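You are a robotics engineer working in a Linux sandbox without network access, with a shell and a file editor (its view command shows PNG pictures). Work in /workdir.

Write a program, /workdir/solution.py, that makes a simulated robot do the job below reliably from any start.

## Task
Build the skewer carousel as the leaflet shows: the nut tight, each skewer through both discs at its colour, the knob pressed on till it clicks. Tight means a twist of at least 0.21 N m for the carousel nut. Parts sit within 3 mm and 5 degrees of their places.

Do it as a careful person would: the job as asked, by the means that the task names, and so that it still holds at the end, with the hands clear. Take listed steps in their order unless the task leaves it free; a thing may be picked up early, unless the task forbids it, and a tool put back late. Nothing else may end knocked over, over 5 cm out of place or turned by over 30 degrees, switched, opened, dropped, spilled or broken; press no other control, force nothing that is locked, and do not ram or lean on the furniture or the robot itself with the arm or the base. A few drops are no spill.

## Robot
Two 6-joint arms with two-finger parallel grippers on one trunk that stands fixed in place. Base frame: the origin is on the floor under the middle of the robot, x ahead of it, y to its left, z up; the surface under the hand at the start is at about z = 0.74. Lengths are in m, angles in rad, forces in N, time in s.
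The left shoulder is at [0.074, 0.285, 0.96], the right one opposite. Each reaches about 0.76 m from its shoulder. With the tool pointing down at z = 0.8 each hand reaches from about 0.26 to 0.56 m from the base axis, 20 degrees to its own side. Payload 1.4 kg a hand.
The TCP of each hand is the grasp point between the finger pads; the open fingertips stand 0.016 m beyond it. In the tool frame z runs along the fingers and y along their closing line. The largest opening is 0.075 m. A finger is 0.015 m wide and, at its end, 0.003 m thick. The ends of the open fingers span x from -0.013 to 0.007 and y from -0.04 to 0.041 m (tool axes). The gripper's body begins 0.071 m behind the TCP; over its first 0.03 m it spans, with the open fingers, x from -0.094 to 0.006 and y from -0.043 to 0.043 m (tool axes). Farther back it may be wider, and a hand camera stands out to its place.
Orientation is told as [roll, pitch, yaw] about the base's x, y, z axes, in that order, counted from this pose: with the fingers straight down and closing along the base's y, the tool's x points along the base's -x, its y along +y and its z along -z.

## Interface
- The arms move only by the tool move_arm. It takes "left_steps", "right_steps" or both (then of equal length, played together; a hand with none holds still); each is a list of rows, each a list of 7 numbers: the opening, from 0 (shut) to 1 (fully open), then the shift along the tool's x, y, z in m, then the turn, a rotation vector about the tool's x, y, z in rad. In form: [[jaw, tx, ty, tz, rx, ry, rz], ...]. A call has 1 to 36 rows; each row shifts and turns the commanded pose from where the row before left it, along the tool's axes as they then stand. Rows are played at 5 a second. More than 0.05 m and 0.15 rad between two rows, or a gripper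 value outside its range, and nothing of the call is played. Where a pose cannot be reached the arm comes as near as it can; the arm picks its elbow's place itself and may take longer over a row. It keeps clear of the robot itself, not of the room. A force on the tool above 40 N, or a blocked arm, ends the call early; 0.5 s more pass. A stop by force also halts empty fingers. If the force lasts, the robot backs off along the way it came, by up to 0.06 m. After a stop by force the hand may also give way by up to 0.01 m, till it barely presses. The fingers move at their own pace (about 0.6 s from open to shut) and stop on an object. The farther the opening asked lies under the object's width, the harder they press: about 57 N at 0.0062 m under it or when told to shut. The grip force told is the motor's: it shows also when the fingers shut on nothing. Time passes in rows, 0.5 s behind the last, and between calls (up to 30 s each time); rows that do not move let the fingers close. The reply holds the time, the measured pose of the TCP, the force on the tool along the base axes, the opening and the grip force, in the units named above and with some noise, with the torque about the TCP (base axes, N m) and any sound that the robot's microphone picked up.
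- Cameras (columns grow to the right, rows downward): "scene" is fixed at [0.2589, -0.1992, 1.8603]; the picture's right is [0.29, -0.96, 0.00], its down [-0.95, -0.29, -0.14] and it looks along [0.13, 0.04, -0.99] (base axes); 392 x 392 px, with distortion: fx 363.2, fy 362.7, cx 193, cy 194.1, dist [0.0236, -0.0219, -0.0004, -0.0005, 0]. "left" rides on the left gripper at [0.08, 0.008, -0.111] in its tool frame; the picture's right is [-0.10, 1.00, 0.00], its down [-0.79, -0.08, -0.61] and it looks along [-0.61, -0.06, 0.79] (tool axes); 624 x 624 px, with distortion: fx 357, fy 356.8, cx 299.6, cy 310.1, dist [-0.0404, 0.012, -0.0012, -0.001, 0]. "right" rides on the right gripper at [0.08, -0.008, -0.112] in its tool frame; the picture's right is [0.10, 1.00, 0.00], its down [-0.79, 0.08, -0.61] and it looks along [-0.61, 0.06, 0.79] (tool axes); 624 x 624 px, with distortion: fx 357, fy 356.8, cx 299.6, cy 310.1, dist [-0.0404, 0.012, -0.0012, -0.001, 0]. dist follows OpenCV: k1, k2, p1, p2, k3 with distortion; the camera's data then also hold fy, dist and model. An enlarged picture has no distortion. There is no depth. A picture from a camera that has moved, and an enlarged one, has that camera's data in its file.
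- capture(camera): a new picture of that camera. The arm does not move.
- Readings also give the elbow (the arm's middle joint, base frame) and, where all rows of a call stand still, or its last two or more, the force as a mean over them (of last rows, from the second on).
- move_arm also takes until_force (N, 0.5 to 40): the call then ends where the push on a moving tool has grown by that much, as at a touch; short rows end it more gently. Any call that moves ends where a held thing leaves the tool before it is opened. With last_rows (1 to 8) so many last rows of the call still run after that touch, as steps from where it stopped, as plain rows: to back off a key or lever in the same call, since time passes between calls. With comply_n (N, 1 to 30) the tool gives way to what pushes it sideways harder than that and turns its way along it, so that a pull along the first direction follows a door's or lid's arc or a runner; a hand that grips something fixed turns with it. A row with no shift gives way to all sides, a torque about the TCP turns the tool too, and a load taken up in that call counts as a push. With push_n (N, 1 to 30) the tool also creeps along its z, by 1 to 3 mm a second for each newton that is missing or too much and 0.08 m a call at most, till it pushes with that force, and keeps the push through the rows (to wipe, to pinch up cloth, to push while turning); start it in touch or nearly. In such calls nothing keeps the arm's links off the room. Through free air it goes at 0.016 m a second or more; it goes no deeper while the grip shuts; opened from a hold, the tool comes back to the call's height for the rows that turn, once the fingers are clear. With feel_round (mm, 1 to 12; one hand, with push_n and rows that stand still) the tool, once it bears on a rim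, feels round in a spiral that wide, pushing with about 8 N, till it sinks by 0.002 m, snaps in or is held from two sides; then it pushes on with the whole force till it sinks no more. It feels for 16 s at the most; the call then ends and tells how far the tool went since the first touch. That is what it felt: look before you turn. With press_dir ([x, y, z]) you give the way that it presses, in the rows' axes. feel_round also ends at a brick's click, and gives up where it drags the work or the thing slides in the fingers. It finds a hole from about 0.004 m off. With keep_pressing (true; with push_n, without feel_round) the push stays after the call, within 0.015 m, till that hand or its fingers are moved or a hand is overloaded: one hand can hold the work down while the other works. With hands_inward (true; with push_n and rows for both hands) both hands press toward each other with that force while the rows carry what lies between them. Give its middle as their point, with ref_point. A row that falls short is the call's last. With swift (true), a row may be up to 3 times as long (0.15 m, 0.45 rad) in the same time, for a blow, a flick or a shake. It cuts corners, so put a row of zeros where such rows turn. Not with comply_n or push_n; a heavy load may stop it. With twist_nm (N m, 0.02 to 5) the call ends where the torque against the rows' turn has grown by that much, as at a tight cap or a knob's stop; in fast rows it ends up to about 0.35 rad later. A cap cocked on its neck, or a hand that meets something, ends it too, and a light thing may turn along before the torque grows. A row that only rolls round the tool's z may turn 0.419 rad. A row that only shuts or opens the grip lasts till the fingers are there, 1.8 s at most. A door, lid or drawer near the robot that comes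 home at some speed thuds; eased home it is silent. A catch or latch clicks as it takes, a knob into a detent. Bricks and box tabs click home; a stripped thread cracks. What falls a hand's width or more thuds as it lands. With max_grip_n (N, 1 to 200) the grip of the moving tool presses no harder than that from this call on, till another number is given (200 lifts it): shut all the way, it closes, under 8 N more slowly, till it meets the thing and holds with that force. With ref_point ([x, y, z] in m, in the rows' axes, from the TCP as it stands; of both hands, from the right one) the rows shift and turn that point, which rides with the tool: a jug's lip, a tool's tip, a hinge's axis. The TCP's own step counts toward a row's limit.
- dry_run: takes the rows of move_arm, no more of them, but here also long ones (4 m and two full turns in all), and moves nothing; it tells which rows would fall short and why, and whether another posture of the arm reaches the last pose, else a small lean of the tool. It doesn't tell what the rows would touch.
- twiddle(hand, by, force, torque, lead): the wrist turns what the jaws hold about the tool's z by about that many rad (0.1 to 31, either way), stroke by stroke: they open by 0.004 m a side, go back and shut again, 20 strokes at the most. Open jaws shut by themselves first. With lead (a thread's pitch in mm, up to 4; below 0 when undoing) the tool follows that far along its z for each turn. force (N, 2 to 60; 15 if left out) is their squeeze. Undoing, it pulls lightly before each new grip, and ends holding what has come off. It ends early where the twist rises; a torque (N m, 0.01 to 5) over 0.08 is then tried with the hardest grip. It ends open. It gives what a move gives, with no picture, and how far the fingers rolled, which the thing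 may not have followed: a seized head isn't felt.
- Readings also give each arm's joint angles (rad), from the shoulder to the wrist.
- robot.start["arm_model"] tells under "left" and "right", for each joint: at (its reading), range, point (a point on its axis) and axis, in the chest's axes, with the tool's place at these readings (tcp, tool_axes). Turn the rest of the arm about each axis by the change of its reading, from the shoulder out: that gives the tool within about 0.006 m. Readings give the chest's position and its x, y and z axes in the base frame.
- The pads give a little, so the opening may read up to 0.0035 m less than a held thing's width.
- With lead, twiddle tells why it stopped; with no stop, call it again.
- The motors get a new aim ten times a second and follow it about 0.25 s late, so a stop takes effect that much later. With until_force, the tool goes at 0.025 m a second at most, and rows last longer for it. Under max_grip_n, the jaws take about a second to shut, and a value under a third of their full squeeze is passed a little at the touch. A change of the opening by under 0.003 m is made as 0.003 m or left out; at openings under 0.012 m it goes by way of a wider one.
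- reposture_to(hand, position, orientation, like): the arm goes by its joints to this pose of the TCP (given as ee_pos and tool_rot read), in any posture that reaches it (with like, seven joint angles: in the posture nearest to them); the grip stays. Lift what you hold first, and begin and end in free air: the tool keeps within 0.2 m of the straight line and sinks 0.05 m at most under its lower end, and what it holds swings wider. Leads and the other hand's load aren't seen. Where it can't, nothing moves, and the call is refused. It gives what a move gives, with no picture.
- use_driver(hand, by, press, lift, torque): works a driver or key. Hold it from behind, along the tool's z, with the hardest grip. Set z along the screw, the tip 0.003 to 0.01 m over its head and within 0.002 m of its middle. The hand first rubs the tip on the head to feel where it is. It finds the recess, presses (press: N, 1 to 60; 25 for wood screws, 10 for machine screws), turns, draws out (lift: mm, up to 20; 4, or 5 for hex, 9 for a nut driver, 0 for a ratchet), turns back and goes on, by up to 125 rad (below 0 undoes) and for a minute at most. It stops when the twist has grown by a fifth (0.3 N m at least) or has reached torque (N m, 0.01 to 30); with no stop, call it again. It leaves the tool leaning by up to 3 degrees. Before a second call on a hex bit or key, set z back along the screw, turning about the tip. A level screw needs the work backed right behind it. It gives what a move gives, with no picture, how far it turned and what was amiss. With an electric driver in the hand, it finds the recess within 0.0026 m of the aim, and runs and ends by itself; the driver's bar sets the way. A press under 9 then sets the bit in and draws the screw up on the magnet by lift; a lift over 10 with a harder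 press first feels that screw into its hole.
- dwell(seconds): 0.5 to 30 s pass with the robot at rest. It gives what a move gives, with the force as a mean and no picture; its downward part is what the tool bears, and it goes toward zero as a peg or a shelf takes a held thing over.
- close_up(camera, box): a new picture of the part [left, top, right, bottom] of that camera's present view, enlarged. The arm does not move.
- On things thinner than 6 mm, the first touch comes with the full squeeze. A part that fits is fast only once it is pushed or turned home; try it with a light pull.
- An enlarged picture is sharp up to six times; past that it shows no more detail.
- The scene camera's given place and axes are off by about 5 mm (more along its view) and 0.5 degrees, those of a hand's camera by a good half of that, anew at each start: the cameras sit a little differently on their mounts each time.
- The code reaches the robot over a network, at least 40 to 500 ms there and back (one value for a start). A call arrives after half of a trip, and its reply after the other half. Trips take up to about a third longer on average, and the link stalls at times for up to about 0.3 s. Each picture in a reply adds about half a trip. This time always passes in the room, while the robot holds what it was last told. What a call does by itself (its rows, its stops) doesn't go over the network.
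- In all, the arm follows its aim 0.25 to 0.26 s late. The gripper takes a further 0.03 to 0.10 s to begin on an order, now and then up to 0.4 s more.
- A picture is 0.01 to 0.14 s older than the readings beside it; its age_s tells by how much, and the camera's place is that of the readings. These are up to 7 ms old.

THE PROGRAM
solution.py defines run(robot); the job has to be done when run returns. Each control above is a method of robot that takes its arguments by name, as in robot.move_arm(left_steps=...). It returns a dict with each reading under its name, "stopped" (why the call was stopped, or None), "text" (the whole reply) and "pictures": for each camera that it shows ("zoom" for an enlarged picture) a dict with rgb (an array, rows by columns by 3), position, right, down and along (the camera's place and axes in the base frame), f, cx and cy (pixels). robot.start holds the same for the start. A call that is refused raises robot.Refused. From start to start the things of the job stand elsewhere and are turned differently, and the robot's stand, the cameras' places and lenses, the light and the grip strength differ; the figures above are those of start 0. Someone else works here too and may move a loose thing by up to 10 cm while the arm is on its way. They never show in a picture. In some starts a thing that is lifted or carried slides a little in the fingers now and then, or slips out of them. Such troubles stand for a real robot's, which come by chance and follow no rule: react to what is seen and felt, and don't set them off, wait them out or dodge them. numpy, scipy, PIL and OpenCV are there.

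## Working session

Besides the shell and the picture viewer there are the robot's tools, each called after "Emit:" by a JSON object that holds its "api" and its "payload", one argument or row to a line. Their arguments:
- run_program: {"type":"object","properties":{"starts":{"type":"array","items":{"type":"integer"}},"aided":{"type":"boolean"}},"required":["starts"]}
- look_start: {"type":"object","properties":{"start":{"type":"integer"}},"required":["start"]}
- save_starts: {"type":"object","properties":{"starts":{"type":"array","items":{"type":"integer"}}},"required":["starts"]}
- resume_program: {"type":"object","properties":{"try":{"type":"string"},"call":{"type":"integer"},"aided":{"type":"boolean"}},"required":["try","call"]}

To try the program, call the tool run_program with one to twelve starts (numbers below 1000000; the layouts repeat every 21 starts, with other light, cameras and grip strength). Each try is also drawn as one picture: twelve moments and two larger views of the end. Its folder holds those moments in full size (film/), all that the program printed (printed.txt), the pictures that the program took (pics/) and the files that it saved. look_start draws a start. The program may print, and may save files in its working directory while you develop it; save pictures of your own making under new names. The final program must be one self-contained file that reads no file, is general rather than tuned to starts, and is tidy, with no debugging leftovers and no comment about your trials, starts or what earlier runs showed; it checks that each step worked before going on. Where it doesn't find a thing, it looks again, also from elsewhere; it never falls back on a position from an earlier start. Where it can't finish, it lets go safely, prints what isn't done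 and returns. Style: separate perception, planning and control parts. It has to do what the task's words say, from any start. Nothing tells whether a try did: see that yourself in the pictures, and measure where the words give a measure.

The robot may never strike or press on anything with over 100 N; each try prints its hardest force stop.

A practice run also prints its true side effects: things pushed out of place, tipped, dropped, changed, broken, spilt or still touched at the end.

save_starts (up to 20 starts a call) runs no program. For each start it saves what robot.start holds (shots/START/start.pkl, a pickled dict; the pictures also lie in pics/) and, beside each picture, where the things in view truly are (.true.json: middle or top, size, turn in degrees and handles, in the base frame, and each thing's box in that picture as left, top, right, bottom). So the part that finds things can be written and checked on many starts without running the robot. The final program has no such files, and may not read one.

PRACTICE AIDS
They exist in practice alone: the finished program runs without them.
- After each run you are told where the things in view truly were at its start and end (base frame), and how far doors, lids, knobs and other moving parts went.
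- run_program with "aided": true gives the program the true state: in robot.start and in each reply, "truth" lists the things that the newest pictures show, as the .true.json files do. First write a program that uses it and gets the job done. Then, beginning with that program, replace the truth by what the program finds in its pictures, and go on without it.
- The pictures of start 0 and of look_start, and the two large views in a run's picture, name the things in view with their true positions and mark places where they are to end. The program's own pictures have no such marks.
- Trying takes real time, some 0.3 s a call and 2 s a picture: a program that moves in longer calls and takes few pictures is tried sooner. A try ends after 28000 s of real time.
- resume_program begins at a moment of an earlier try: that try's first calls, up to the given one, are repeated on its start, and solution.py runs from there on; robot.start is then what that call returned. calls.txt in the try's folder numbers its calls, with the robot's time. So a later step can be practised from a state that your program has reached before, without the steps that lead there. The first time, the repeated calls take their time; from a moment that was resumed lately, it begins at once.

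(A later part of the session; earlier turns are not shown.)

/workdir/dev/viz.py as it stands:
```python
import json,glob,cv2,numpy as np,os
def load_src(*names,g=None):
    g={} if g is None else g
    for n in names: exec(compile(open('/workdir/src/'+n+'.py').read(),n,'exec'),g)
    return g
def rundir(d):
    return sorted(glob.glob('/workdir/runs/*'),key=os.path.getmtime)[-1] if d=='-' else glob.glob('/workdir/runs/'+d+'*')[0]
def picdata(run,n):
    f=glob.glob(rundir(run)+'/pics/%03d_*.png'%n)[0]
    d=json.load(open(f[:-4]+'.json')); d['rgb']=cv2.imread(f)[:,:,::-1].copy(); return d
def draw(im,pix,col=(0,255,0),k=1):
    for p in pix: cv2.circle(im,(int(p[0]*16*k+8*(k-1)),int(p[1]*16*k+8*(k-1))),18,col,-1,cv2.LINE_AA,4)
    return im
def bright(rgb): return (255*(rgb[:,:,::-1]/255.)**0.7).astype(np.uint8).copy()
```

```bash
cd /workdir; cat src/d_parts.py src/e_map.py
```

```text
# ======================================================================================
# The things of the job (millimetres; origin under the middle, square holes along x and y)
# ======================================================================================

TABLE = 0.74
BOARD = TABLE + 8 * MM
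HOLE_CIRCLE = 56 * MM
QUARTER = math.pi / 2


class Part:
    """rings: (inner radius, outer radius, bottom, top) of what it is made of. band: radius, bottom and top
    of the wall that the fingers take. seat: its height on the foot."""

    def __init__(self, name, shape, rings, band, seat=0.0):
        self.name, self.shape, self.seat = name, shape, seat * MM
        self.rings, self.band = np.array(rings) * MM, np.array(band) * MM
        self.square = bool(shape.lines or shape.bar)
        self.middle = np.array([0, 0, shape.height / 2])
        self.points = np.vstack([ring(r, z, 4 + int(400 * r)) for _, r, low, high in self.rings
                                 for z in np.linspace(low, high, 2 + int((high - low) / 0.015))])

    def distance(self, points):
        """Distance of points, given in the part's frame, from its surface."""
        rho, z = np.hypot(points[..., 0], points[..., 1]), points[..., 2]
        return np.min([corner_distance(np.maximum(rho - outer, inner - rho if inner else -1),
                                       np.maximum(z - top, bottom - z))
                       for inner, outer, bottom, top in self.rings], 0)


class Slab:
    """A box, such as a board or the rack."""

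    def __init__(self, length, width, height):
        self.half = np.array([length, width, height]) / 2
        self.shape = Block([(x * length, y * width, z * height)
                            for x in (-0.5, 0.5) for y in (-0.5, 0.5) for z in (0, 1)])

    def distance(self, points):
        beyond = np.abs(points - UP * self.half) - self.half
        return corner_distance(corner_distance(beyond[..., 0], beyond[..., 1]), beyond[..., 2])


def corner_distance(a, b):
    return np.hypot(np.maximum(a, 0), np.maximum(b, 0)) + np.minimum(np.maximum(a, b), 0)


def square(z, half=7.0):
    corners = [(half, half, z), (-half, half, z), (-half, -half, z), (half, -half, z)]
    return [(corners[i], corners[i - 1]) for i in range(4)]


def eight_holes(z, radius):
    return [(x, y, z, radius) for x, y, _ in ring(HOLE_CIRCLE / MM, 0, 8)]


def sleeve(name, radius, height, seat):
    shape = Shape([(0, 0, ''), (radius, 0, 'es'), (radius, height, 'e'), (0, height, '')],
                  square(height) + square(0))
    return Part(name, shape, [(0, radius, 0, height)], (radius, 0, height), seat)


def disc(name, spots, seat):
    shape = Shape([(0, 0, ''), (70, 0, 'e'), (70, 4, 'e'), (16, 4, 'es'), (16, 20, 'e'), (0, 20, '')],
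                  square(20), spots)
    return Part(name, shape, [(0, 70, 0, 4), (0, 16, 0, 20)], (16, 4, 20), seat)


def skewer(name):
    shape = Shape([(0, 0, 's'), (1.95, 6, 's'), (1.95, 99.6, ''), (6.6, 99.6, 'e'), (7.5, 100.5, 'cs'),
                   (7.5, 120.2, 'c'), (5.7, 122, 'e'), (0, 122, '')])
    return Part(name, shape, [(0, 2, 0, 100), (0, 7.5, 100, 122)], (7.5, 100, 122), 32.4)


FOOT = Part('foot', Shape([(0, 0, ''), (94, 0, 'e'), (94, 8, 'e'), (90, 12, 'c'), (6.4, 12, ''), (6.4, 153.2, ''),
                           (3.8, 160, 's'), (3.8, 188.3, ''), (2.9, 189.8, 'e'), (0, 189.8, '')],
                          bar=[(6.75, 12), (6.75, 153.2), (4.1, 159.9)]),
            [(0, 94, 0, 12), (0, 8.5, 0, 158), (0, 4, 0, 190)], (6.75, 8, 153))
PAN = Part('drip pan', Shape([(0, 0, ''), (71, 0, 'es'), (79.5, 14, ''), (83, 14, 'e'), (83, 16, 'e'), (77.8, 16, 'e'),
                              (69, 3, 'e'), (16, 3, 'es'), (16, 20, 'e'), (0, 20, '')], square(20)),
           [(0, 72, 0, 3), (70, 83, 0, 16), (0, 16, 0, 20)], (16, 3, 20), 12)
SHORT_SPACER = sleeve('short spacer', 15, 16, 32)
SILVER_DISC = disc('silver disc', eight_holes(4, 4.25), 48)
LONG_SPACER = sleeve('long spacer', 14, 60, 68)
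BLACK_DISC = disc('black disc', eight_holes(4.4, 3.0) + eight_holes(4.4, 11.6), 128)
COLLAR = sleeve('brass collar', 18, 14, 148)
NUT = Part('nut', Shape([(0, 0, ''), (13.6, 0, 'e'), (14.7, 1.2, 'cs'), (14.7, 13.8, 'c'), (13.6, 15, 'e'),
                         (0, 15, '')], spots=[(0, 0, 15, 4.15), (0, 0, 0, 4.15)]),
           [(0, 15, 0, 15)], (15, 0, 15), 162)
KNOB = Part('knob', Shape([(0, 0, ''), (9, 0, 'es'), (9, 8, 'es'), (14, 10.3, 'cs'), (15, 11.6, 'cs'),
                           (15, 21.2, 'cs'), (13.6, 23.2, 'cs'), (11, 24, 'c'), (0, 24, '')],
                          spots=[(0, 0, 0, 4.1)]),
            [(0, 9, 0, 10), (0, 15, 10, 24)], (15, 9, 23), 177)
RED_SKEWER, GREEN_SKEWER = skewer('red skewer'), skewer('green skewer')
STACK = [PAN, SHORT_SPACER, SILVER_DISC, LONG_SPACER, BLACK_DISC, COLLAR]
STUD_TOP = FOOT.shape.height


# ======================================================================================
# The hand's own shape (millimetres, tool frame)
# ======================================================================================

FULL_OPENING = 0.075
FINGER_SECTIONS = np.array([(16, -7, 2.3), (-11.5, -25.2, 7.1), (-40, -44, 19), (-62, -58, 24)])
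FINGER_EDGE = 6.5


def finger_shape(opening):
    """The edges of the fingers that the hand's camera sees."""
    g, x, lines = opening / 2 / MM, FINGER_EDGE, []
    for s in (1, -1):
        outer = [(x, s * (g + t), z) for z, _, t in FINGER_SECTIONS[:3]]
        inner = [(x, s * g, 16)] + [(back, s * g, z) for z, back, _ in FINGER_SECTIONS[:3:2]]
        lines += [(inner[0], outer[0]), *zip(outer, outer[1:]), *zip(inner, inner[1:])]
    shape = Shape([(0, 0, ''), (0.01, 0, '')], lines)
    shape.radius = 0.02
    return shape


def hand_blocks(opening):
    """The fingers and the gripper's body as things that hide others."""
    g = opening / 2 / MM
    fingers = [[(x, s * y, z + 0.5) for z, back, t in FINGER_SECTIONS for x in (FINGER_EDGE + 0.5, back - 1)
                for y in (g - 0.2, g + t + 0.5)] for s in (1, -1)]
    body = list(itertools.product((-96, 8), (-45, 45), (-58, -101)))
    return [Block(np.array(corners) * MM) for corners in fingers + [body]]


def hand_balls(opening):
    """Centres and radii of balls that fill the hand; those of the fingertips come first."""
    g, balls = opening / 2 / MM, []
    for z in (14.9, 10, 5, 0, -6, -13, -21, -30, -40, -52, -62):
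        back, t = (np.interp(-z, -FINGER_SECTIONS[:, 0], FINGER_SECTIONS[:, i]) for i in (1, 2))
        r = min(t / 2, 7)
        for x in np.linspace(FINGER_EDGE - r, back + r, 2 + int((FINGER_EDGE - back) / (4 + 1.2 * r))):
            balls += [(x, s * y, z, r) for s in (1, -1) for y in {g + r, g + t - r}]
    balls += [(x, y, z, 8) for x in np.linspace(-87, -1, 7) for y in np.linspace(-36, 36, 6) for z in (-78, -96)]
    balls += [(-44, 0, z, 33) for z in (-115, -140)] + [(x, 0, -123, 12) for x in range(0, 80, 14)]
    balls += [(88, y, -121, 18) for y in (-8, 8)]
    balls = np.array(balls) * MM
    return balls[:, :3], balls[:, 3]


# ======================================================================================
# Perception: the map of things, and the errors of the arms, estimated together
# ======================================================================================

def read_pose(reply, side):
    return pose(Rotation.from_euler('xyz', reply[side + '_tool_rot']).as_matrix() @ FINGERS_DOWN,
                reply[side + '_ee_pos'])


class Calibration:
    """What the readings of one arm miss: offset, sag and play of each joint, and the camera's seat."""

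    SIGMAS = np.repeat([1.5 * DEG, 0.04, 0.12 * DEG, 3 * MM, 0.5 * DEG], [6, 6, 6, 3, 3])
    HAND_MIDDLE = (-0.04, 0, -0.1)

    def __init__(self, start, side):
        self.linkage = Linkage(start, side)
        self.view = Picture(start['pictures'][side])
        self.mount = inverse(read_pose(start, side)) @ self.view.camera
        self.errors = np.zeros(24)

    @property
    def lens(self):
        """The camera's pose in the tool frame."""
        return self.mount @ twist(self.errors[18:])

    def terms(self, q, sense):
        T, points, axes = self.linkage.frames(q)
        lever = (axes * np.cross(apply(T, self.HAND_MIDDLE) - points, -UP)).sum(1)
        return np.hstack([np.eye(6), np.diag(lever), np.diag(sense)])

    def correction(self, q, sense):
        """What to add to the joints' readings; sense tells which way each joint last moved."""
        return self.terms(q, sense) @ self.errors[:18]

    def camera(self, q, sense):
        """The camera's pose, and how each error moves it (in its own axes)."""
        terms = self.terms(q, sense)
        T, points, axes = self.linkage.frames(q + terms @ self.errors[:18])
        C = T @ self.lens
        rates = np.c_[np.cross(axes, C[:3, 3] - points) @ C[:3, :3], axes @ C[:3, :3]].T
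        return C, np.c_[rates @ terms, np.eye(6)]


class Thing:
    """A part at a pose. level: the height it is known to stand upright on. riders: parts set on it."""

    def __init__(self, part, T, level=None):
        self.part, self.shape, self.T, self.level = part, part.shape, T, level
        self.sightings, self.riders = [], []
        self.memory = T, spread(0.1, 1.0)

    def bodies(self):
        return [(self.part, self.T)] + [(part, self.T @ T) for part, T in self.riders]

    def priors(self):
        if self.level is None:
            return [self.memory]
        standing = upright([*self.T[:2, 3], self.level], yaw_of(self.T))
        return [self.memory, (standing, spread([1e3, 1e3, 0.3 * MM], 0.15 * DEG, 1e3))]


class Sighting:
    """A thing's fitted pose in a picture of a hand's camera."""

    def __init__(self, picture, fit, shape):
        self.side, self.q, self.sense, self.T = picture.side, picture.q, picture.sense, fit.T
        ray = np.r_[inverse(fit.T)[:3, 3], 0, 0, 0]
        size = max(shape.radius, shape.height / 2)
        self.covariance = fit.covariance + np.outer(ray, ray) * (0.08 * MM / size) ** 2


class Map:
    """Least squares over the errors of both arms (24 each) and the pose of each thing."""

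    COLUMNS = {'left': slice(0, 24), 'right': slice(24, 48)}
    JOINT_NOISE = 0.08 * DEG

    def __init__(self, start):
        self.calibrations = {side: Calibration(start, side) for side in self.COLUMNS}
        self.things = []
        self.known = np.diag(np.tile(Calibration.SIGMAS, 2) ** -2.0)
        self.known_pull = np.zeros(48)

    @property
    def errors(self):
        return np.concatenate([c.errors for c in self.calibrations.values()])

    def compare(self, thing, sighting):
        """Miss of the sighting, its rates of change, and the share of it that the arm's model can't tell."""
        camera, rates = self.calibrations[sighting.side].camera(sighting.q, sighting.sense)
        expected = inverse(camera) @ thing.T
        rates = carry(expected) @ rates
        J = np.c_[np.zeros((6, 48)), np.eye(6)]
        J[:, self.COLUMNS[sighting.side]] = -rates
        noise = rates[:, :6] @ rates[:, :6].T * self.JOINT_NOISE ** 2
        return difference(sighting.T, expected), J, noise + np.linalg.inv(spread(0.3 * MM, 0.1 * DEG))

    def equations(self, thing):
        """The thing's normal equations for the arms' errors alone, and how its pose follows from them."""
        H, g = np.zeros((54, 54)), np.zeros(54)
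        for anchor, information in thing.priors():
            H[48:, 48:] += information
            g[48:] += information @ difference(anchor, thing.T)
        for sighting in thing.sightings:
            miss, J, noise = self.compare(thing, sighting)
            W = np.linalg.inv(noise + sighting.covariance)
            W /= 1 + miss @ W @ miss / 30
            H += J.T @ W @ J
            g += J.T @ W @ miss
        follow = np.linalg.solve(H[48:, 48:], np.c_[H[48:, :48], g[48:]])
        reduced = np.c_[H[:48, :48], g[:48]] - H[:48, 48:] @ follow
        return reduced[:, :48], reduced[:, 48], follow

    def solve(self, rounds=3):
        things = [t for t in self.things if t.sightings]
        for _ in range(rounds):
            blocks = [self.equations(t) for t in things]
            H = self.known + sum(b[0] for b in blocks)
            step = -np.linalg.solve(H, self.known @ self.errors - self.known_pull + sum(b[1] for b in blocks))
            for side, columns in self.COLUMNS.items():
                self.calibrations[side].errors += step[columns]
            for thing, (_, _, follow) in zip(things, blocks):
                thing.T = thing.T @ twist(-follow @ np.r_[step, 1])

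    def learn_seat(self, side, fit):
        """Takes in where the camera saw its own fingers."""
        lens = self.calibrations[side].lens
        J = np.zeros((6, 48))
        J[:, self.COLUMNS[side]][:, 18:] = -carry(inverse(lens))
        W = np.linalg.inv(fit.covariance + np.linalg.inv(spread(0.4 * MM, 1.0 * DEG)))
        self.known += J.T @ W @ J
        self.known_pull += J.T @ W @ (J @ self.errors - difference(fit.T, inverse(lens)))

    def loosen(self, thing, T=None, shift_sigma=0.1, turn_sigma=1.0):
        """The thing may have moved: its sightings stay only as what they tell about the arms."""
        H, g, _ = self.equations(thing)
        self.known += H
        self.known_pull += H @ self.errors - g
        thing.T = thing.T if T is None else T
        thing.sightings, thing.memory = [], (thing.T, spread(shift_sigma, turn_sigma))

    def remove(self, thing):
        self.loosen(thing)
        self.things.remove(thing)

    def as_seen(self, thing):
        """The thing's pose with the arm's momentary error put on it, for a move from where it was last seen."""
        sighting = thing.sightings[-1]
        miss, _, noise = self.compare(thing, sighting)
        return thing.T @ twist(-noise @ np.linalg.solve(noise + sighting.covariance, miss))
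```

```bash
cd /workdir; cat src/f_plan.py src/g_hand.py src/h_eyes.py
```

```text
# ======================================================================================
# Planning: room for the hand, grasps and routes
# ======================================================================================

PAD = np.array([2.0, 0.0, 11.0]) * MM
HOVER = 60 * MM


def jaw_room(part):
    """The opening with which the fingers pass a part."""
    return 2 * part.band[0] + 14 * MM


def grasps(part, leans, headings=np.arange(0, 360, 12) * DEG):
    """Tool poses, in the part's frame, that have its axis across the pads; and their leans and shortfalls."""
    _, bottom, top = part.band
    found = []
    for lean in leans:
        drop = (16 * MM - PAD[2]) * abs(math.cos(lean)) + (FINGER_EDGE * MM - PAD[0]) * abs(math.sin(lean))
        deepest = max(bottom + 2.2 * MM + drop, top - 12 * MM)
        for rise in (0, 2.5 * MM, 5 * MM):
            if deepest + rise < top - 0.5 * MM:
                found += [(tool_pose((deepest + rise) * UP, yaw, lean) @ pose(p=-PAD), lean, rise)
                          for yaw in headings]
    return [np.array(column) for column in zip(*found)]


def raised(poses, lifts):
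    """Each pose at each of these heights above itself, along a new axis."""
    return np.array([shift(z=lift) for lift in lifts]) @ np.asarray(poses)[..., None, :, :]


class Planner:
    """Plans for one arm among the things of the map."""

    LEAST_MARGIN = 0.05
    TRAVEL_ROOM = 12 * MM

    def __init__(self, world, side):
        self.world, self.linkage = world, world.calibrations[side].linkage

    def room(self, q, opening, load=None):
        """For each set of joint angles, the room that hand, forearm and load have beyond what they need."""
        centres, radii = hand_balls(opening)
        need = radii + np.interp(-centres[:, 2], [-0.01, 0.02, 0.07], [1 * MM, 3 * MM, 6 * MM])
        if load is not None:
            centres, need = np.vstack([centres, load]), np.r_[need, np.zeros(len(load))]
        T, joints, _ = self.linkage.frames(q)
        arm = np.array([[0, 0, 1], [0, 1, 0], [0.2, 0.8, 0], [0.4, 0.6, 0], [0.7, 0.3, 0]]) @ joints[:, 2:5]
        X = np.concatenate([centres @ T[:, :3, :3].transpose(0, 2, 1) + T[:, None, :3, 3], arm], 1)
        need = np.r_[need, np.full(5, 0.05)]
        room = (X[..., 2] - TABLE - need).min(1)
        for thing in self.world.things:
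            for body, P in thing.bodies():
                near = (gap(T, P) < 0.42) & (room > 0)
                if near.any():
                    room[near] = np.minimum(room[near], (body.distance(apply(inverse(P), X[near])) - need).min(1))
        return room

    def strain(self, poses):
        """Cost of how near a run of poses (last axis) takes the joints to their ends; infinite beyond them."""
        q = self.linkage.joints(poses)
        margin = self.linkage.margin(q).min(-1)
        cost = np.maximum(0, 1 - margin / 0.35) ** 2 * 2 + 0.25 * (q[..., 0, 4:] ** 2).sum(-1)
        return np.where(margin > self.LEAST_MARGIN, cost, np.inf)

    def crowding(self, poses, opening):
        """Cost of how near a run of poses takes the hand to things; infinite where it would touch."""
        q = self.linkage.joints(poses)
        room = self.room(q.reshape(-1, 6), opening).reshape(q.shape[:-1])
        return np.where(room.min(-1) > 0, np.maximum(0, 1 - room / (5 * MM)).mean(-1), np.inf)

    def best(self, cost, *runs):
        """Index of the cheapest choice, and its cost. Each run is (poses for each choice, opening)."""
        cost = cost + sum(self.strain(poses) for poses, _ in runs)
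        order = np.argsort(cost, axis=None)[:np.isfinite(cost).sum()]
        choice, least = None, np.inf
        for first in range(0, len(order), 40):
            batch = np.unravel_index(order[first:first + 40], cost.shape)
            total = cost[batch]
            if total[0] > least - 0.5:
                break
            for poses, opening in runs:
                poses, live = np.broadcast_to(poses, cost.shape + poses.shape[-3:]), np.isfinite(total)
                if live.any():
                    total[live] += self.crowding(poses[batch][live], opening)
            if total.min() < least:
                choice, least = tuple(axis[total.argmin()] for axis in batch), total.min()
        return choice, least

    def leg(self, a, b, step=0.012):
        """Joint angles from a to b, so dense that no point of the hand moves by much more than step."""
        reach = np.array([0.55, 0.55, 0.4, 0.25, 0.2, 0.12])
        return np.linspace(a, b, 2 + int(norm((b - a) * reach) / step))

    def waypoints(self, start, goal):
        """Poses above and behind both ends of a route, and near the arm's base."""
        found, base = [], self.linkage.base * [1, 1, 0]
        for T in self.linkage.tool(np.array([start, goal])):
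            out = unit((T[:3, 3] - base) * [1, 1, 0])
            found += [pose(p=up * UP - back * out) @ T for up, back in ((0.04, 0), (0.1, 0), (0.03, 0.07), (0.1, 0.1))]
            found.append(T @ shift(z=-0.06))
            lean = np.clip(tilt_of(T @ pose(FINGERS_DOWN)), 20 * DEG, 50 * DEG)
            found += [tool_pose(base + far * out + high * UP, heading(out), lean)
                      for far, high in ((0.27, 0.93), (0.3, 1.02), (0.42, 1.0), (0.33, 1.1))]
        q = self.linkage.joints(np.array(found))
        return q[self.linkage.margin(q) > self.LEAST_MARGIN]

    def route(self, start, goal, opening, load=None):
        """Joint angles to pass on the shortest free way from start to goal, or None."""
        nodes = np.vstack([start, goal, self.waypoints(start, goal)])
        room = np.minimum(self.room(nodes, opening, load) - 1 * MM, self.TRAVEL_ROOM)
        lengths = 0.3 * norm(nodes[:, None] - nodes, axis=2) + 0.05
        cramped = np.r_[False, False, room[2:] < min(self.TRAVEL_ROOM, room[:2].max())]
        lengths[cramped], lengths[:, cramped] = 0, 0
        free = set()
        while True:
            before = dijkstra(lengths, indices=1, return_predecessors=True)[1]
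            if before[0] < 0:
                return None
            way = [0]
            while way[-1] != 1:
                way.append(before[way[-1]])
            for a, b in zip(way, way[1:]):
                if (a, b) not in free:
                    leg = self.leg(nodes[a], nodes[b])
                    rise = np.arange(len(leg)) * 1.5 * MM
                    need = np.minimum(self.TRAVEL_ROOM, np.minimum(room[a] + rise, room[b] + rise[::-1]))
                    if (self.room(leg, opening, load) < need).any():
                        lengths[a, b] = lengths[b, a] = 0
                        break
                    free.add((a, b))
            else:
                return nodes[way]


# ======================================================================================
# Control: one hand
# ======================================================================================

class Trouble(Exception):
    """A step did not go as planned."""


class Hand:
    """Moves one arm to true poses, allowing for what its readings miss."""

    PLAY = 0.0025

    def __init__(self, robot, side, world):
        self.robot, self.side = robot, side
        self.calibration, self.planner = world.calibrations[side], Planner(world, side)
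        self.linkage = self.calibration.linkage
        self.reply, self.sense = robot.start, np.zeros(6)
        self.command = self.read_joints
        self.opening = min(self.reading('finger_gap'), FULL_OPENING)
        self.load = self.hold = None

    def reading(self, name):
        return self.reply[self.side + '_' + name]

    @property
    def read_joints(self):
        return self.linkage.joints(read_pose(self.reply, self.side))

    @property
    def joints(self):
        q = self.read_joints
        return q + self.calibration.correction(q, self.sense)

    @property
    def pose(self):
        return self.linkage.tool(self.joints)

    @property
    def camera(self):
        return self.pose @ self.calibration.lens

    def send(self, commands, **options):
        """Plays commanded joint angles as rows; tells why the robot stopped, if it did."""
        jaw = float(np.clip(self.opening / FULL_OPENING, 0, 1))
        dense, last = [], self.command
        for q in commands:
            d = difference(*self.linkage.tool(np.array([last, q])))
            dense += list(np.linspace(last, q, 2 + int(max(norm(d[:3]) / 0.045, norm(d[3:]) / 0.14)))[1:])
            last = q
        for first in range(0, len(dense), 36):
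            path = np.array([self.command] + dense[first:first + 36])
            poses, before = self.linkage.tool(path), self.read_joints
            rows = [[jaw, *difference(a, b).tolist()] for a, b in zip(poses, poses[1:])]
            self.reply = self.robot.move_arm(**{self.side + '_steps': rows}, **options)
            passed = [] if self.reply['stopped'] else list(path[1:-1] + before - path[0])
            for step in np.diff([before] + passed + [self.read_joints], axis=0):
                self.sense = np.clip(self.sense + step / self.PLAY, -1, 1)
            self.command = self.read_joints if self.reply['stopped'] else path[-1]
            if self.reply['stopped']:
                return self.reply['stopped']
        return None

    def follow(self, path, keep=True, **options):
        """Moves along true joint angles. With keep, the present lead of the command over the arm stays."""
        lead, sense, last, commands = self.command - self.read_joints, self.sense, self.joints, []
        for k, q in enumerate(path):
            sense, last = np.clip(sense + (q - last) / self.PLAY, -1, 1), q
            share = 1 if keep else 1 - (k + 1) / len(path)
            commands.append(q - self.calibration.correction(q, sense) + share * lead)
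        return self.send(commands, **options)

    def slide(self, goal, step=0.012, **options):
        """Moves the tool along a straight line; tells why the robot stopped, if it did."""
        start = self.pose
        d = difference(start, goal)
        count = 1 + int(max(norm(d[:3]) / step, norm(d[3:]) / 0.08))
        path = self.linkage.joints(np.array([blend(start, goal, (k + 1) / count) for k in range(count)]))
        if self.linkage.margin(path).min() < -0.03:
            raise Trouble('out of reach')
        return self.follow(path, **options)

    def glide(self, goal, **options):
        """A slide through free air."""
        stopped = self.slide(goal, **options)
        if stopped:
            raise Trouble(stopped)

    def travel(self, goal):
        """Goes to a pose by a free route."""
        q = self.linkage.joints(goal)
        load = None if self.load is None else apply(self.hold, self.load.points)
        opening = max(self.opening, self.reading('finger_gap'))
        way = self.planner.route(self.joints, q, opening, load) if self.linkage.margin(q) > 0 else None
        if way is None:
            raise Trouble('no free route')
        path = []
        for a, b in zip(way, way[1:]):
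            share = np.linspace(0, 1, 1 + len(self.planner.leg(a, b, 0.035 if load is None else 0.025)))[1:, None]
            path += list(a + (b - a) * (share + share ** 2 * (3 - 2 * share)) / 2)
        stopped = self.follow(path, keep=False)
        if stopped or gap(self.pose, goal) > 0.02:
            raise Trouble(stopped or 'the arm fell short')

    def settle(self, goal, point=PAD, within=0.8 * MM, tries=4):
        """Corrects the pose until a point of the tool frame is where the goal has it."""
        for k in range(tries):
            now = self.pose
            if norm(apply(now, point) - apply(goal, point)) < within and norm(difference(now, goal)[3:]) < 0.01:
                return
            self.glide(blend(now, goal, 0.7 if k else 1.0))

    def set_jaws(self, opening, **options):
        self.opening = opening
        self.send([self.command] * 2, **options)

    def relax(self):
        """Lets the command go to where the arm is, so that nothing is pushed."""
        self.send([self.read_joints])


# ======================================================================================
# Perception: looking at things with the hands' cameras
# ======================================================================================

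class Eyes:
    """Takes pictures and keeps the map up to date from them."""

    def __init__(self, robot, world):
        self.robot, self.world = robot, world

    def picture(self, hand, points=None):
        """An enlarged picture of these points (base frame), or of the camera's whole view."""
        size = hand.calibration.view.size
        low, high = np.zeros(2), size
        if points is not None:
            pixels = hand.calibration.view.project(apply(inverse(hand.camera), points))
            low, high = np.clip([pixels.min(0), pixels.max(0)], 0, size)
            width = np.clip((high - low).max() + 16, size[0] / 6, size.min())
            low = np.clip((low + high - width) / 2, 0, size - width)
            high = low + width
        reply = self.robot.close_up(camera=hand.side, box=[int(v) for v in (*low, *high)])
        picture = Picture(reply['pictures']['zoom'])
        picture.reply = reply  # DEBUG
        picture.side, picture.sense = hand.side, hand.sense
        picture.q = hand.linkage.joints(picture.camera @ inverse(hand.calibration.mount))
        picture.opening = hand.reading('finger_gap')
        return picture

    def camera(self, picture):
        return self.world.calibrations[picture.side].camera(picture.q, picture.sense)[0]

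    def screens(self, hand, picture, target, skip=None):
        """What may stand between the camera and a target, given as a ball (centre, radius)."""
        tool, back = inverse(hand.calibration.lens), inverse(self.camera(picture))
        found = [(block, tool) for block in hand_blocks(picture.opening)]
        if hand.load is not None and skip is not hand:
            found.append((hand.load.shape, tool @ hand.hold))
        sight = apply(back, target[0])
        for thing in self.world.things:
            for body, T in thing.bodies() if thing is not skip else ():
                if isinstance(body, Part):
                    middle = apply(back @ T, body.middle)
                    nearest = sight * np.clip(middle @ sight / (sight @ sight), 0, 1)
                    if norm(middle - nearest) < target[1] + math.hypot(body.shape.radius, body.middle[2]):
                        found.append((body.shape, back @ T))
        return found

    def check_fingers(self, hand):
        """Finds where the camera sits from the hand's own fingers."""
        opening = hand.reading('finger_gap')
        shape = finger_shape(opening)
        picture = self.picture(hand, apply(hand.pose, np.vstack(shape.lines)))
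        fit = search_shape([picture], shape, [inverse(hand.calibration.lens)], 8 * MM, spread(4 * MM, 0.4 * DEG))[0]
        if fit.score > 0.45:
            self.world.learn_seat(hand.side, fit)
            self.world.solve()
        return fit

    def spot(self, hand, thing, picture, slack, turn_sigma=3 * DEG, yaws=(0,)):
        """The best fit of a thing near where the map has it."""
        ball = apply(thing.T, thing.part.middle), thing.shape.radius + thing.shape.height / 2
        expected = inverse(self.camera(picture)) @ thing.T
        guesses = [expected @ pose(rot_z(yaw)) for yaw in yaws]
        return search_shape([picture], thing.shape, guesses, slack, spread(10 * MM, turn_sigma, 8 * DEG),
                            self.screens(hand, picture, ball, thing), tries=2 + len(yaws) // 2)[0]

    def note(self, thing, picture, fit):
        thing.sightings.append(Sighting(picture, fit, thing.shape))
        self.world.solve()

    def look(self, hand, thing, slack=6 * MM, least=0.4, **options):
        """Looks at a thing; tells whether it was seen there."""
        points = apply(thing.T, thing.part.points)
        picture = self.picture(hand, np.vstack([points + slack * v for v in ring(1, 0, 4)]))
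        fit = self.spot(hand, thing, picture, slack, **options)
        debug(self, hand, picture, thing.shape, fit, 'look ' + thing.part.name)
        if fit.score < least:
            return False
        self.note(thing, picture, fit)
        return True

    def look_at_load(self, hand, shift_sigma=2 * MM, turn_sigma=3 * DEG):
        """Finds how the held part sits in the fingers; tells whether it was seen."""
        part, lens = hand.load, hand.calibration.lens
        picture = self.picture(hand, apply(hand.pose @ hand.hold, part.points))
        ball = apply(hand.pose @ hand.hold, part.middle), 0
        fit = search_shape([picture], part.shape, [inverse(lens) @ hand.hold], 3 * shift_sigma,
                           spread(shift_sigma, turn_sigma), self.screens(hand, picture, ball, hand), tries=2)[0]
        debug(self, hand, picture, part.shape, fit, 'load ' + part.name)
        if fit.score < 0.4:
            return False
        hand.hold = lens @ fit.T
        return True
```

```bash
cd /workdir; cat dev/dbg.py dev/x1.py dev/x2.py dev/build.py dev/dm.py
```

```text
import sys,pickle,os,time; sys.path.insert(0,'/workdir/dev')
from viz import *
np.set_printoptions(precision=1,suppress=True,linewidth=200)
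_n=[0]; _log=[]
def truths(r,name): return [t for t in r.get('truth',[]) if name.split()[-1] in t['name'] and name.split()[0] in t['name']]
def true_pose(t,part):
    return upright(np.array(t['centre'])-part.middle,t['yaw']*DEG)
def debug(eyes,hand,picture,shape,fit,label):
    _n[0]+=1; W=eyes.camera(picture)@fit.T; mid=apply(W,[0,0,shape.height/2]); s=''
    T=truths(picture.reply,label.split(' ',1)[1])
    if T:
        t=min(T,key=lambda t:norm(mid-t['centre'])); s='err %s yaw %.1f true tilt %d'%((mid-t['centre'])*1000,wrap(yaw_of(W)/DEG-t['yaw'],90),t['tilt'])
    sd=np.sqrt(np.diag(fit.covariance))*np.repeat([1000,1/DEG],3) if fit.covariance is not None else ''
    print('  [%d t=%.0f %s] %s score %.2f tilt %.1f %s sd %s'%(_n[0],hand.reply['clock'],hand.side[0],label,fit.score,tilt_of(W)/DEG,s,sd))
    im=bright(picture.rgb); scr=[(b,inverse(hand.calibration.lens)) for b in hand_blocks(picture.opening)]
    draw(im,Outline(picture,shape,fit.T,scr,pitch=9).pixels); cv2.putText(im,'%d %s %.2f'%(_n[0],label,fit.score),(5,615),0,.9,(0,255,255),2)
    _log.append(dict(n=_n[0],call=getattr(hand.robot,'n',0),label=label,T=fit.T,W=W,score=fit.score,opening=picture.opening,lens=hand.calibration.lens,side=hand.side,hold=hand.hold,load=hand.load and hand.load.name)); pickle.dump(_log,open('fits.pkl','wb'))
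    os.makedirs('dbg',exist_ok=True); cv2.imwrite('dbg/%03d.jpg'%_n[0],im)

class Counted:
    def __init__(s,robot,n=0): s._r=robot; s.n=n; s.start=robot.start; s.Refused=robot.Refused
    def __getattr__(s,name):
        f=getattr(s._r,name)
        def call(**kw):
            s.n+=1; r=f(**kw)
            if r.get('heard'): print('   HEARD',r['heard'],'at call',s.n,'t=%.0f'%r['clock'])
            L=[l for l in r.get('text','').split('\n') if l and not l.startswith(('left_','right_','left joints','right joints','chest','clock','truth','heard'))]
            if L and name not in('close_up','capture'): print('   TEXT call',s.n,' | '.join(L)[:400])
            return r
        return call
def _named(): return {v.name:v for v in globals().values() if isinstance(v,Part)}
def checkpoint(robot,name,state):
    class P(pickle.Pickler):
        def persistent_id(s,o):
            if isinstance(o,Counted): return ('robot',)
            if isinstance(o,Part): return ('part',o.name)
            if isinstance(o,Shape):
                for p in _named().values():
                    if p.shape is o: return ('shape',p.name)
            if isinstance(o,type) and globals().get(o.__name__) is o: return ('class',o.__name__)
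    P(open('cp_%s.pkl'%name,'wb')).dump((robot.n,state)); print('CHECKPOINT',name,'call',robot.n)
def restore(robot,run,name):
    robot=Counted(robot)
    class U(pickle.Unpickler):
        def persistent_load(s,p): return robot if p[0]=='robot' else _named()[p[1]] if p[0]=='part' else _named()[p[1]].shape if p[0]=='shape' else globals()[p[1]]
    robot.n,state=U(open(rundir(run)+'/cp_%s.pkl'%name,'rb')).load(); return robot,state
def view_pose(hand,target,dist,yaw_off,lean,off=20*DEG):
    out=heading(np.array(target)-hand.linkage.base)
    T=tool_pose([0,0,0],out+yaw_off,lean); C=T@hand.calibration.lens
    return pose(p=np.array(target)-apply(C,np.array([0,-math.sin(off),math.cos(off)])*dist))@T
def boot(robot):
    world=Map(robot.start); eyes=Eyes(robot,world); H={s:Hand(robot,s,world) for s in ('left','right')}
    TH={}
    for part in [FOOT]+STACK+[NUT]:
        t=truths(robot.start,part.name)[0]; TH[part]=Thing(part,true_pose(t,part),None); world.things.append(TH[part])
        if part is FOOT: TH[part].level=TABLE
    for t in truths(robot.start,'red skewer')+truths(robot.start,'green skewer'):
        p=RED_SKEWER if 'red' in t['name'] else GREEN_SKEWER; world.things.append(Thing(p,true_pose(t,p)))
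    for h in H.values(): h.travel(park(h))
    for h in H.values():
        print('fingers',eyes.check_fingers(h).score,h.calibration.errors[18:21]*1000)
        big=[PAN] if h.side=='right' else [SILVER_DISC,BLACK_DISC]; k=0
        for part,views in [(FOOT,[(0.3,0,20),(0.27,35,35),(0.27,-35,30)])]+[(p,[(0.24,0,5),(0.22,40,25),(0.22,-40,25)]) for p in big]:
            for dist,yo,lean in views:
                try: h.travel(view_pose(h,apply(TH[part].T,part.middle*.7),dist,yo*DEG,lean*DEG))
                except Trouble as e: print('skip',e); continue
                eyes.look(h,TH[part],slack=0.03 if k<3 else 0.012,turn_sigma=5*DEG); k+=1
        h.travel(park(h)); print(h.side,h.calibration.errors[:6]/DEG,h.calibration.errors[6:12]*100,h.calibration.errors[12:18]/DEG*10,h.calibration.errors[18:]*1000)
    for p,t in TH.items():
        if t.sightings: print(p.name,difference(true_pose(truths(robot.start,p.name)[0],p),t.T)*np.repeat([1000,1/DEG],3))
    return world,eyes,H,TH
def park(h):
    s=np.sign(h.linkage.base[1]); return tool_pose([0.28,s*0.38,1.03],s*0.35,15*DEG)
def run(robot):
    world,eyes,H,TH=boot(robot)
    pickle.dump((world,{s:(h.sense,h.command) for s,h in H.items()}) and 0,open('x.pkl','wb'))
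def say(h,label):
    r=h.reply; extra={k:v for k,v in r.items() if 'sound' in k or 'heard' in k}
    L=[l for l in r['text'].split('\n') if not l.startswith(('left','right','chest','clock','truth'))]
    print(' ',label,'t=%.0f'%r['clock'],'F',np.array(r.get(h.side+'_mean force',h.reading('ft_force'))),'M',h.reading('ft_torque'),'gap %.1f'%(h.reading('finger_gap')*1000),'grip',h.reading('grasp_force'),extra or '',' | '.join(L)[:300])
def plan(hand,thing,goals,lifts,wish,leans):
    G,lean,rise=grasps(thing.part,leans); P=hand.planner; w=jaw_room(thing.part)
    cost=(np.abs(lean-wish)/(12*DEG)+rise/(3*MM))[:,None]+np.zeros(len(goals))
    pick=raised(thing.T@G,[0,0.02,HOVER])[:,None]; place=raised(np.array(goals)[None]@G[:,None],lifts)
    t=time.time(); ch,c=P.best(cost,(pick,w),(place,w))
    if ch is None: raise Trouble('no grasp')
    print('plan',thing.part.name,'lean %.0f rise %.1f cost %.2f %.1fs'%(lean[ch[0]]/DEG,rise[ch[0]]*1000,c,time.time()-t),'q',hand.linkage.joints(pick[ch[0],0,0])/DEG,hand.linkage.joints(place[ch][0])/DEG)
    return G[ch[0]],ch[1]
def take(world,eyes,hand,thing,grasp,lift=0.03):
    hand.opening=jaw_room(thing.part)
    hand.travel(shift(z=HOVER)@thing.T@grasp)
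    assert eyes.look(hand,thing,slack=0.012)
    goal=world.as_seen(thing)@grasp
    hand.glide(shift(z=0.022)@goal); assert eyes.look(hand,thing)
    seen=world.as_seen(thing); goal=seen@grasp
    hand.settle(shift(z=0.018)@goal,within=1.0*MM)
    st=hand.slide(goal,step=0.004,until_force=8); say(hand,'down'); hand.settle(goal,within=1.0*MM,tries=2); print('  at',difference(goal,hand.pose)*1000)
    hand.hold=inverse(hand.pose)@seen; hand.hold[1,3]-=apply(hand.hold,[0,0,apply(grasp,PAD)[2]])[1]
    hand.set_jaws(0); say(hand,'shut'); world.remove(thing); hand.load=thing.part
    hand.glide(shift(z=lift)@hand.pose,step=0.008); say(hand,'lifted')
    h0=hand.hold; assert eyes.look_at_load(hand); print('  hold change',difference(h0,hand.hold)*1000)
def stack(world,eyes,hand,thing,foot,wish):
    part=thing.part; turns=[pose(rot_z(k*QUARTER)) for k in range(4)]
    top=STUD_TOP+8*MM; engaged=max(part.seat,0.153-part.shape.height-0.012 if part is not LONG_SPACER else 0.1)
    grasp,k=plan(hand,thing,[foot.T@t for t in turns],[top+0.015,top,engaged+0.001],wish*DEG,np.arange(20,56,2.5)*DEG)
    take(world,eyes,hand,thing,grasp)
    at=lambda F,z:F@turns[k]@shift(z=z)@inverse(hand.hold)
    hand.travel(at(foot.T,top+0.012))
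    h0=hand.hold; assert eyes.look_at_load(hand); print('  hold change',difference(h0,hand.hold)*1000)
    eyes.look(hand,foot); F=world.as_seen(foot); print('  local',difference(foot.T,F)*1000)
    hole=hand.hold[:3,3]
    hand.glide(at(F,top)); hand.settle(at(F,top-0.004),hole); print('  at',difference(at(F,top-.004),hand.pose)*1000)
    zs=np.arange(engaged,part.seat,-0.002)[::1]; zs=np.r_[zs,part.seat]
    q=hand.linkage.joints(np.array([at(F,z) for z in zs])); ok=(hand.planner.room(q,jaw_room(part))>0)&(hand.linkage.margin(q)>0.03); low=zs[max(0,np.argmin(np.r_[ok,False])-1)]
    print('  lowest %.0f seat %.0f'%(low*1000,part.seat*1000))
    st=hand.slide(at(F,low),step=0.005,until_force=10); say(hand,'lowered'); print('  at',difference(F@turns[k],hand.pose@hand.hold)*1000)
    eyes.look_at_load(hand)
    hand.relax(); hand.set_jaws(jaw_room(part)); say(hand,'opened'); hand.load=None
    hand.glide(hand.pose@shift(z=-0.06)); say(hand,'away')
    foot.riders.append((part,turns[k]@shift(z=part.seat))); foot.shape=foot.shape.topped(part.shape,part.seat); world.loosen(foot,None,2*MM,2*DEG)
    eyes.look(hand,foot)

def drag(world,eyes,hand,foot,xy):
    P=hand.planner; G=[];cost=[]
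    for k in range(4):
        for lean in np.arange(25,56,5)*DEG:
            for z in (0.09,0.1,0.11,0.12,0.13):
                G.append(tool_pose([0,0,z],k*QUARTER,lean)@pose(p=-PAD*[1,0,0.3])); cost.append(z/0.02)
    G=np.array(G); end=upright([*xy,TABLE],yaw_of(foot.T)); back=shift(z=-0.05)
    runs=np.stack([foot.T@G@back,foot.T@G],1); ends=np.stack([end@G@back,end@G],1)
    (i,),c=P.best(np.array(cost)+P.strain(ends),(runs,0.04)); g=G[i]; print('drag',g[:3,3]*1000,tilt_of(g@pose(FINGERS_DOWN))/DEG,c)
    hand.opening=0.04; hand.travel(foot.T@g@back); eyes.look(hand,foot); F=world.as_seen(foot)
    hand.glide(F@g); hand.settle(F@g); hand.set_jaws(0); say(hand,'shut'); hold=inverse(hand.pose)@F
    for share in (0.3,0.6,1.0):
        st=hand.follow(hand.linkage.joints(np.array([blend(hand.pose,blend(F,end,share)@inverse(hold),(k+1)/8) for k in range(8)]))); say(hand,'dragged'); print('  at',difference(blend(F,end,share),hand.pose@hold)*1000)
    hand.relax(); say(hand,'relaxed'); world.loosen(foot,upright([*(hand.pose@hold)[:2,3],TABLE],yaw_of(hand.pose@hold)),5*MM,3*DEG)
    hand.set_jaws(0.04); say(hand,'open'); hand.glide(hand.pose@back); eyes.look(hand,foot)
def run(robot):
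    robot=Counted(robot)
    world,eyes,H,TH=boot(robot); foot=TH[FOOT]
    checkpoint(robot,'boot',(world,eyes,H,TH))
    drag(world,eyes,H['right'],foot,(0.37,foot.T[1,3]-0.015))
    for part in STACK:
        h=H['right' if part is PAN else 'left']
        stack(world,eyes,h,TH[part],foot,50 if part.seat<0.05 else 38)
        if part is PAN: h.travel(park(h))
    h.travel(park(h))
    checkpoint(robot,'stacked',(world,eyes,H,TH))
import sys,glob,os
fs=sorted(glob.glob('/workdir/src/[a-z]_*.py'))
s=''.join(open(f).read() for f in fs)
s+='\n\n'+open('/workdir/dev/dbg.py').read()
for e in sys.argv[1:]: s+='\n\n'+open('/workdir/dev/'+e+'.py').read()
open('/workdir/solution.py','w').write(s); compile(s,'s','exec')
import sys,glob; sys.path.insert(0,'/workdir/dev')
from mont import mont; from viz import rundir
fs=sorted(glob.glob(rundir(sys.argv[1])+'/**/*.jpg',recursive=True)); import cv2
sel=eval('np.r_['+sys.argv[2]+']',{'np':__import__('numpy')})
ims=[cv2.imread(fs[i-1]) for i in sel if i<=len(fs)]
mont(ims,'/workdir/pics/m.png',int(sys.argv[3]) if len(sys.argv)>3 else 4,int(sys.argv[4]) if len(sys.argv)>4 else 400)
```

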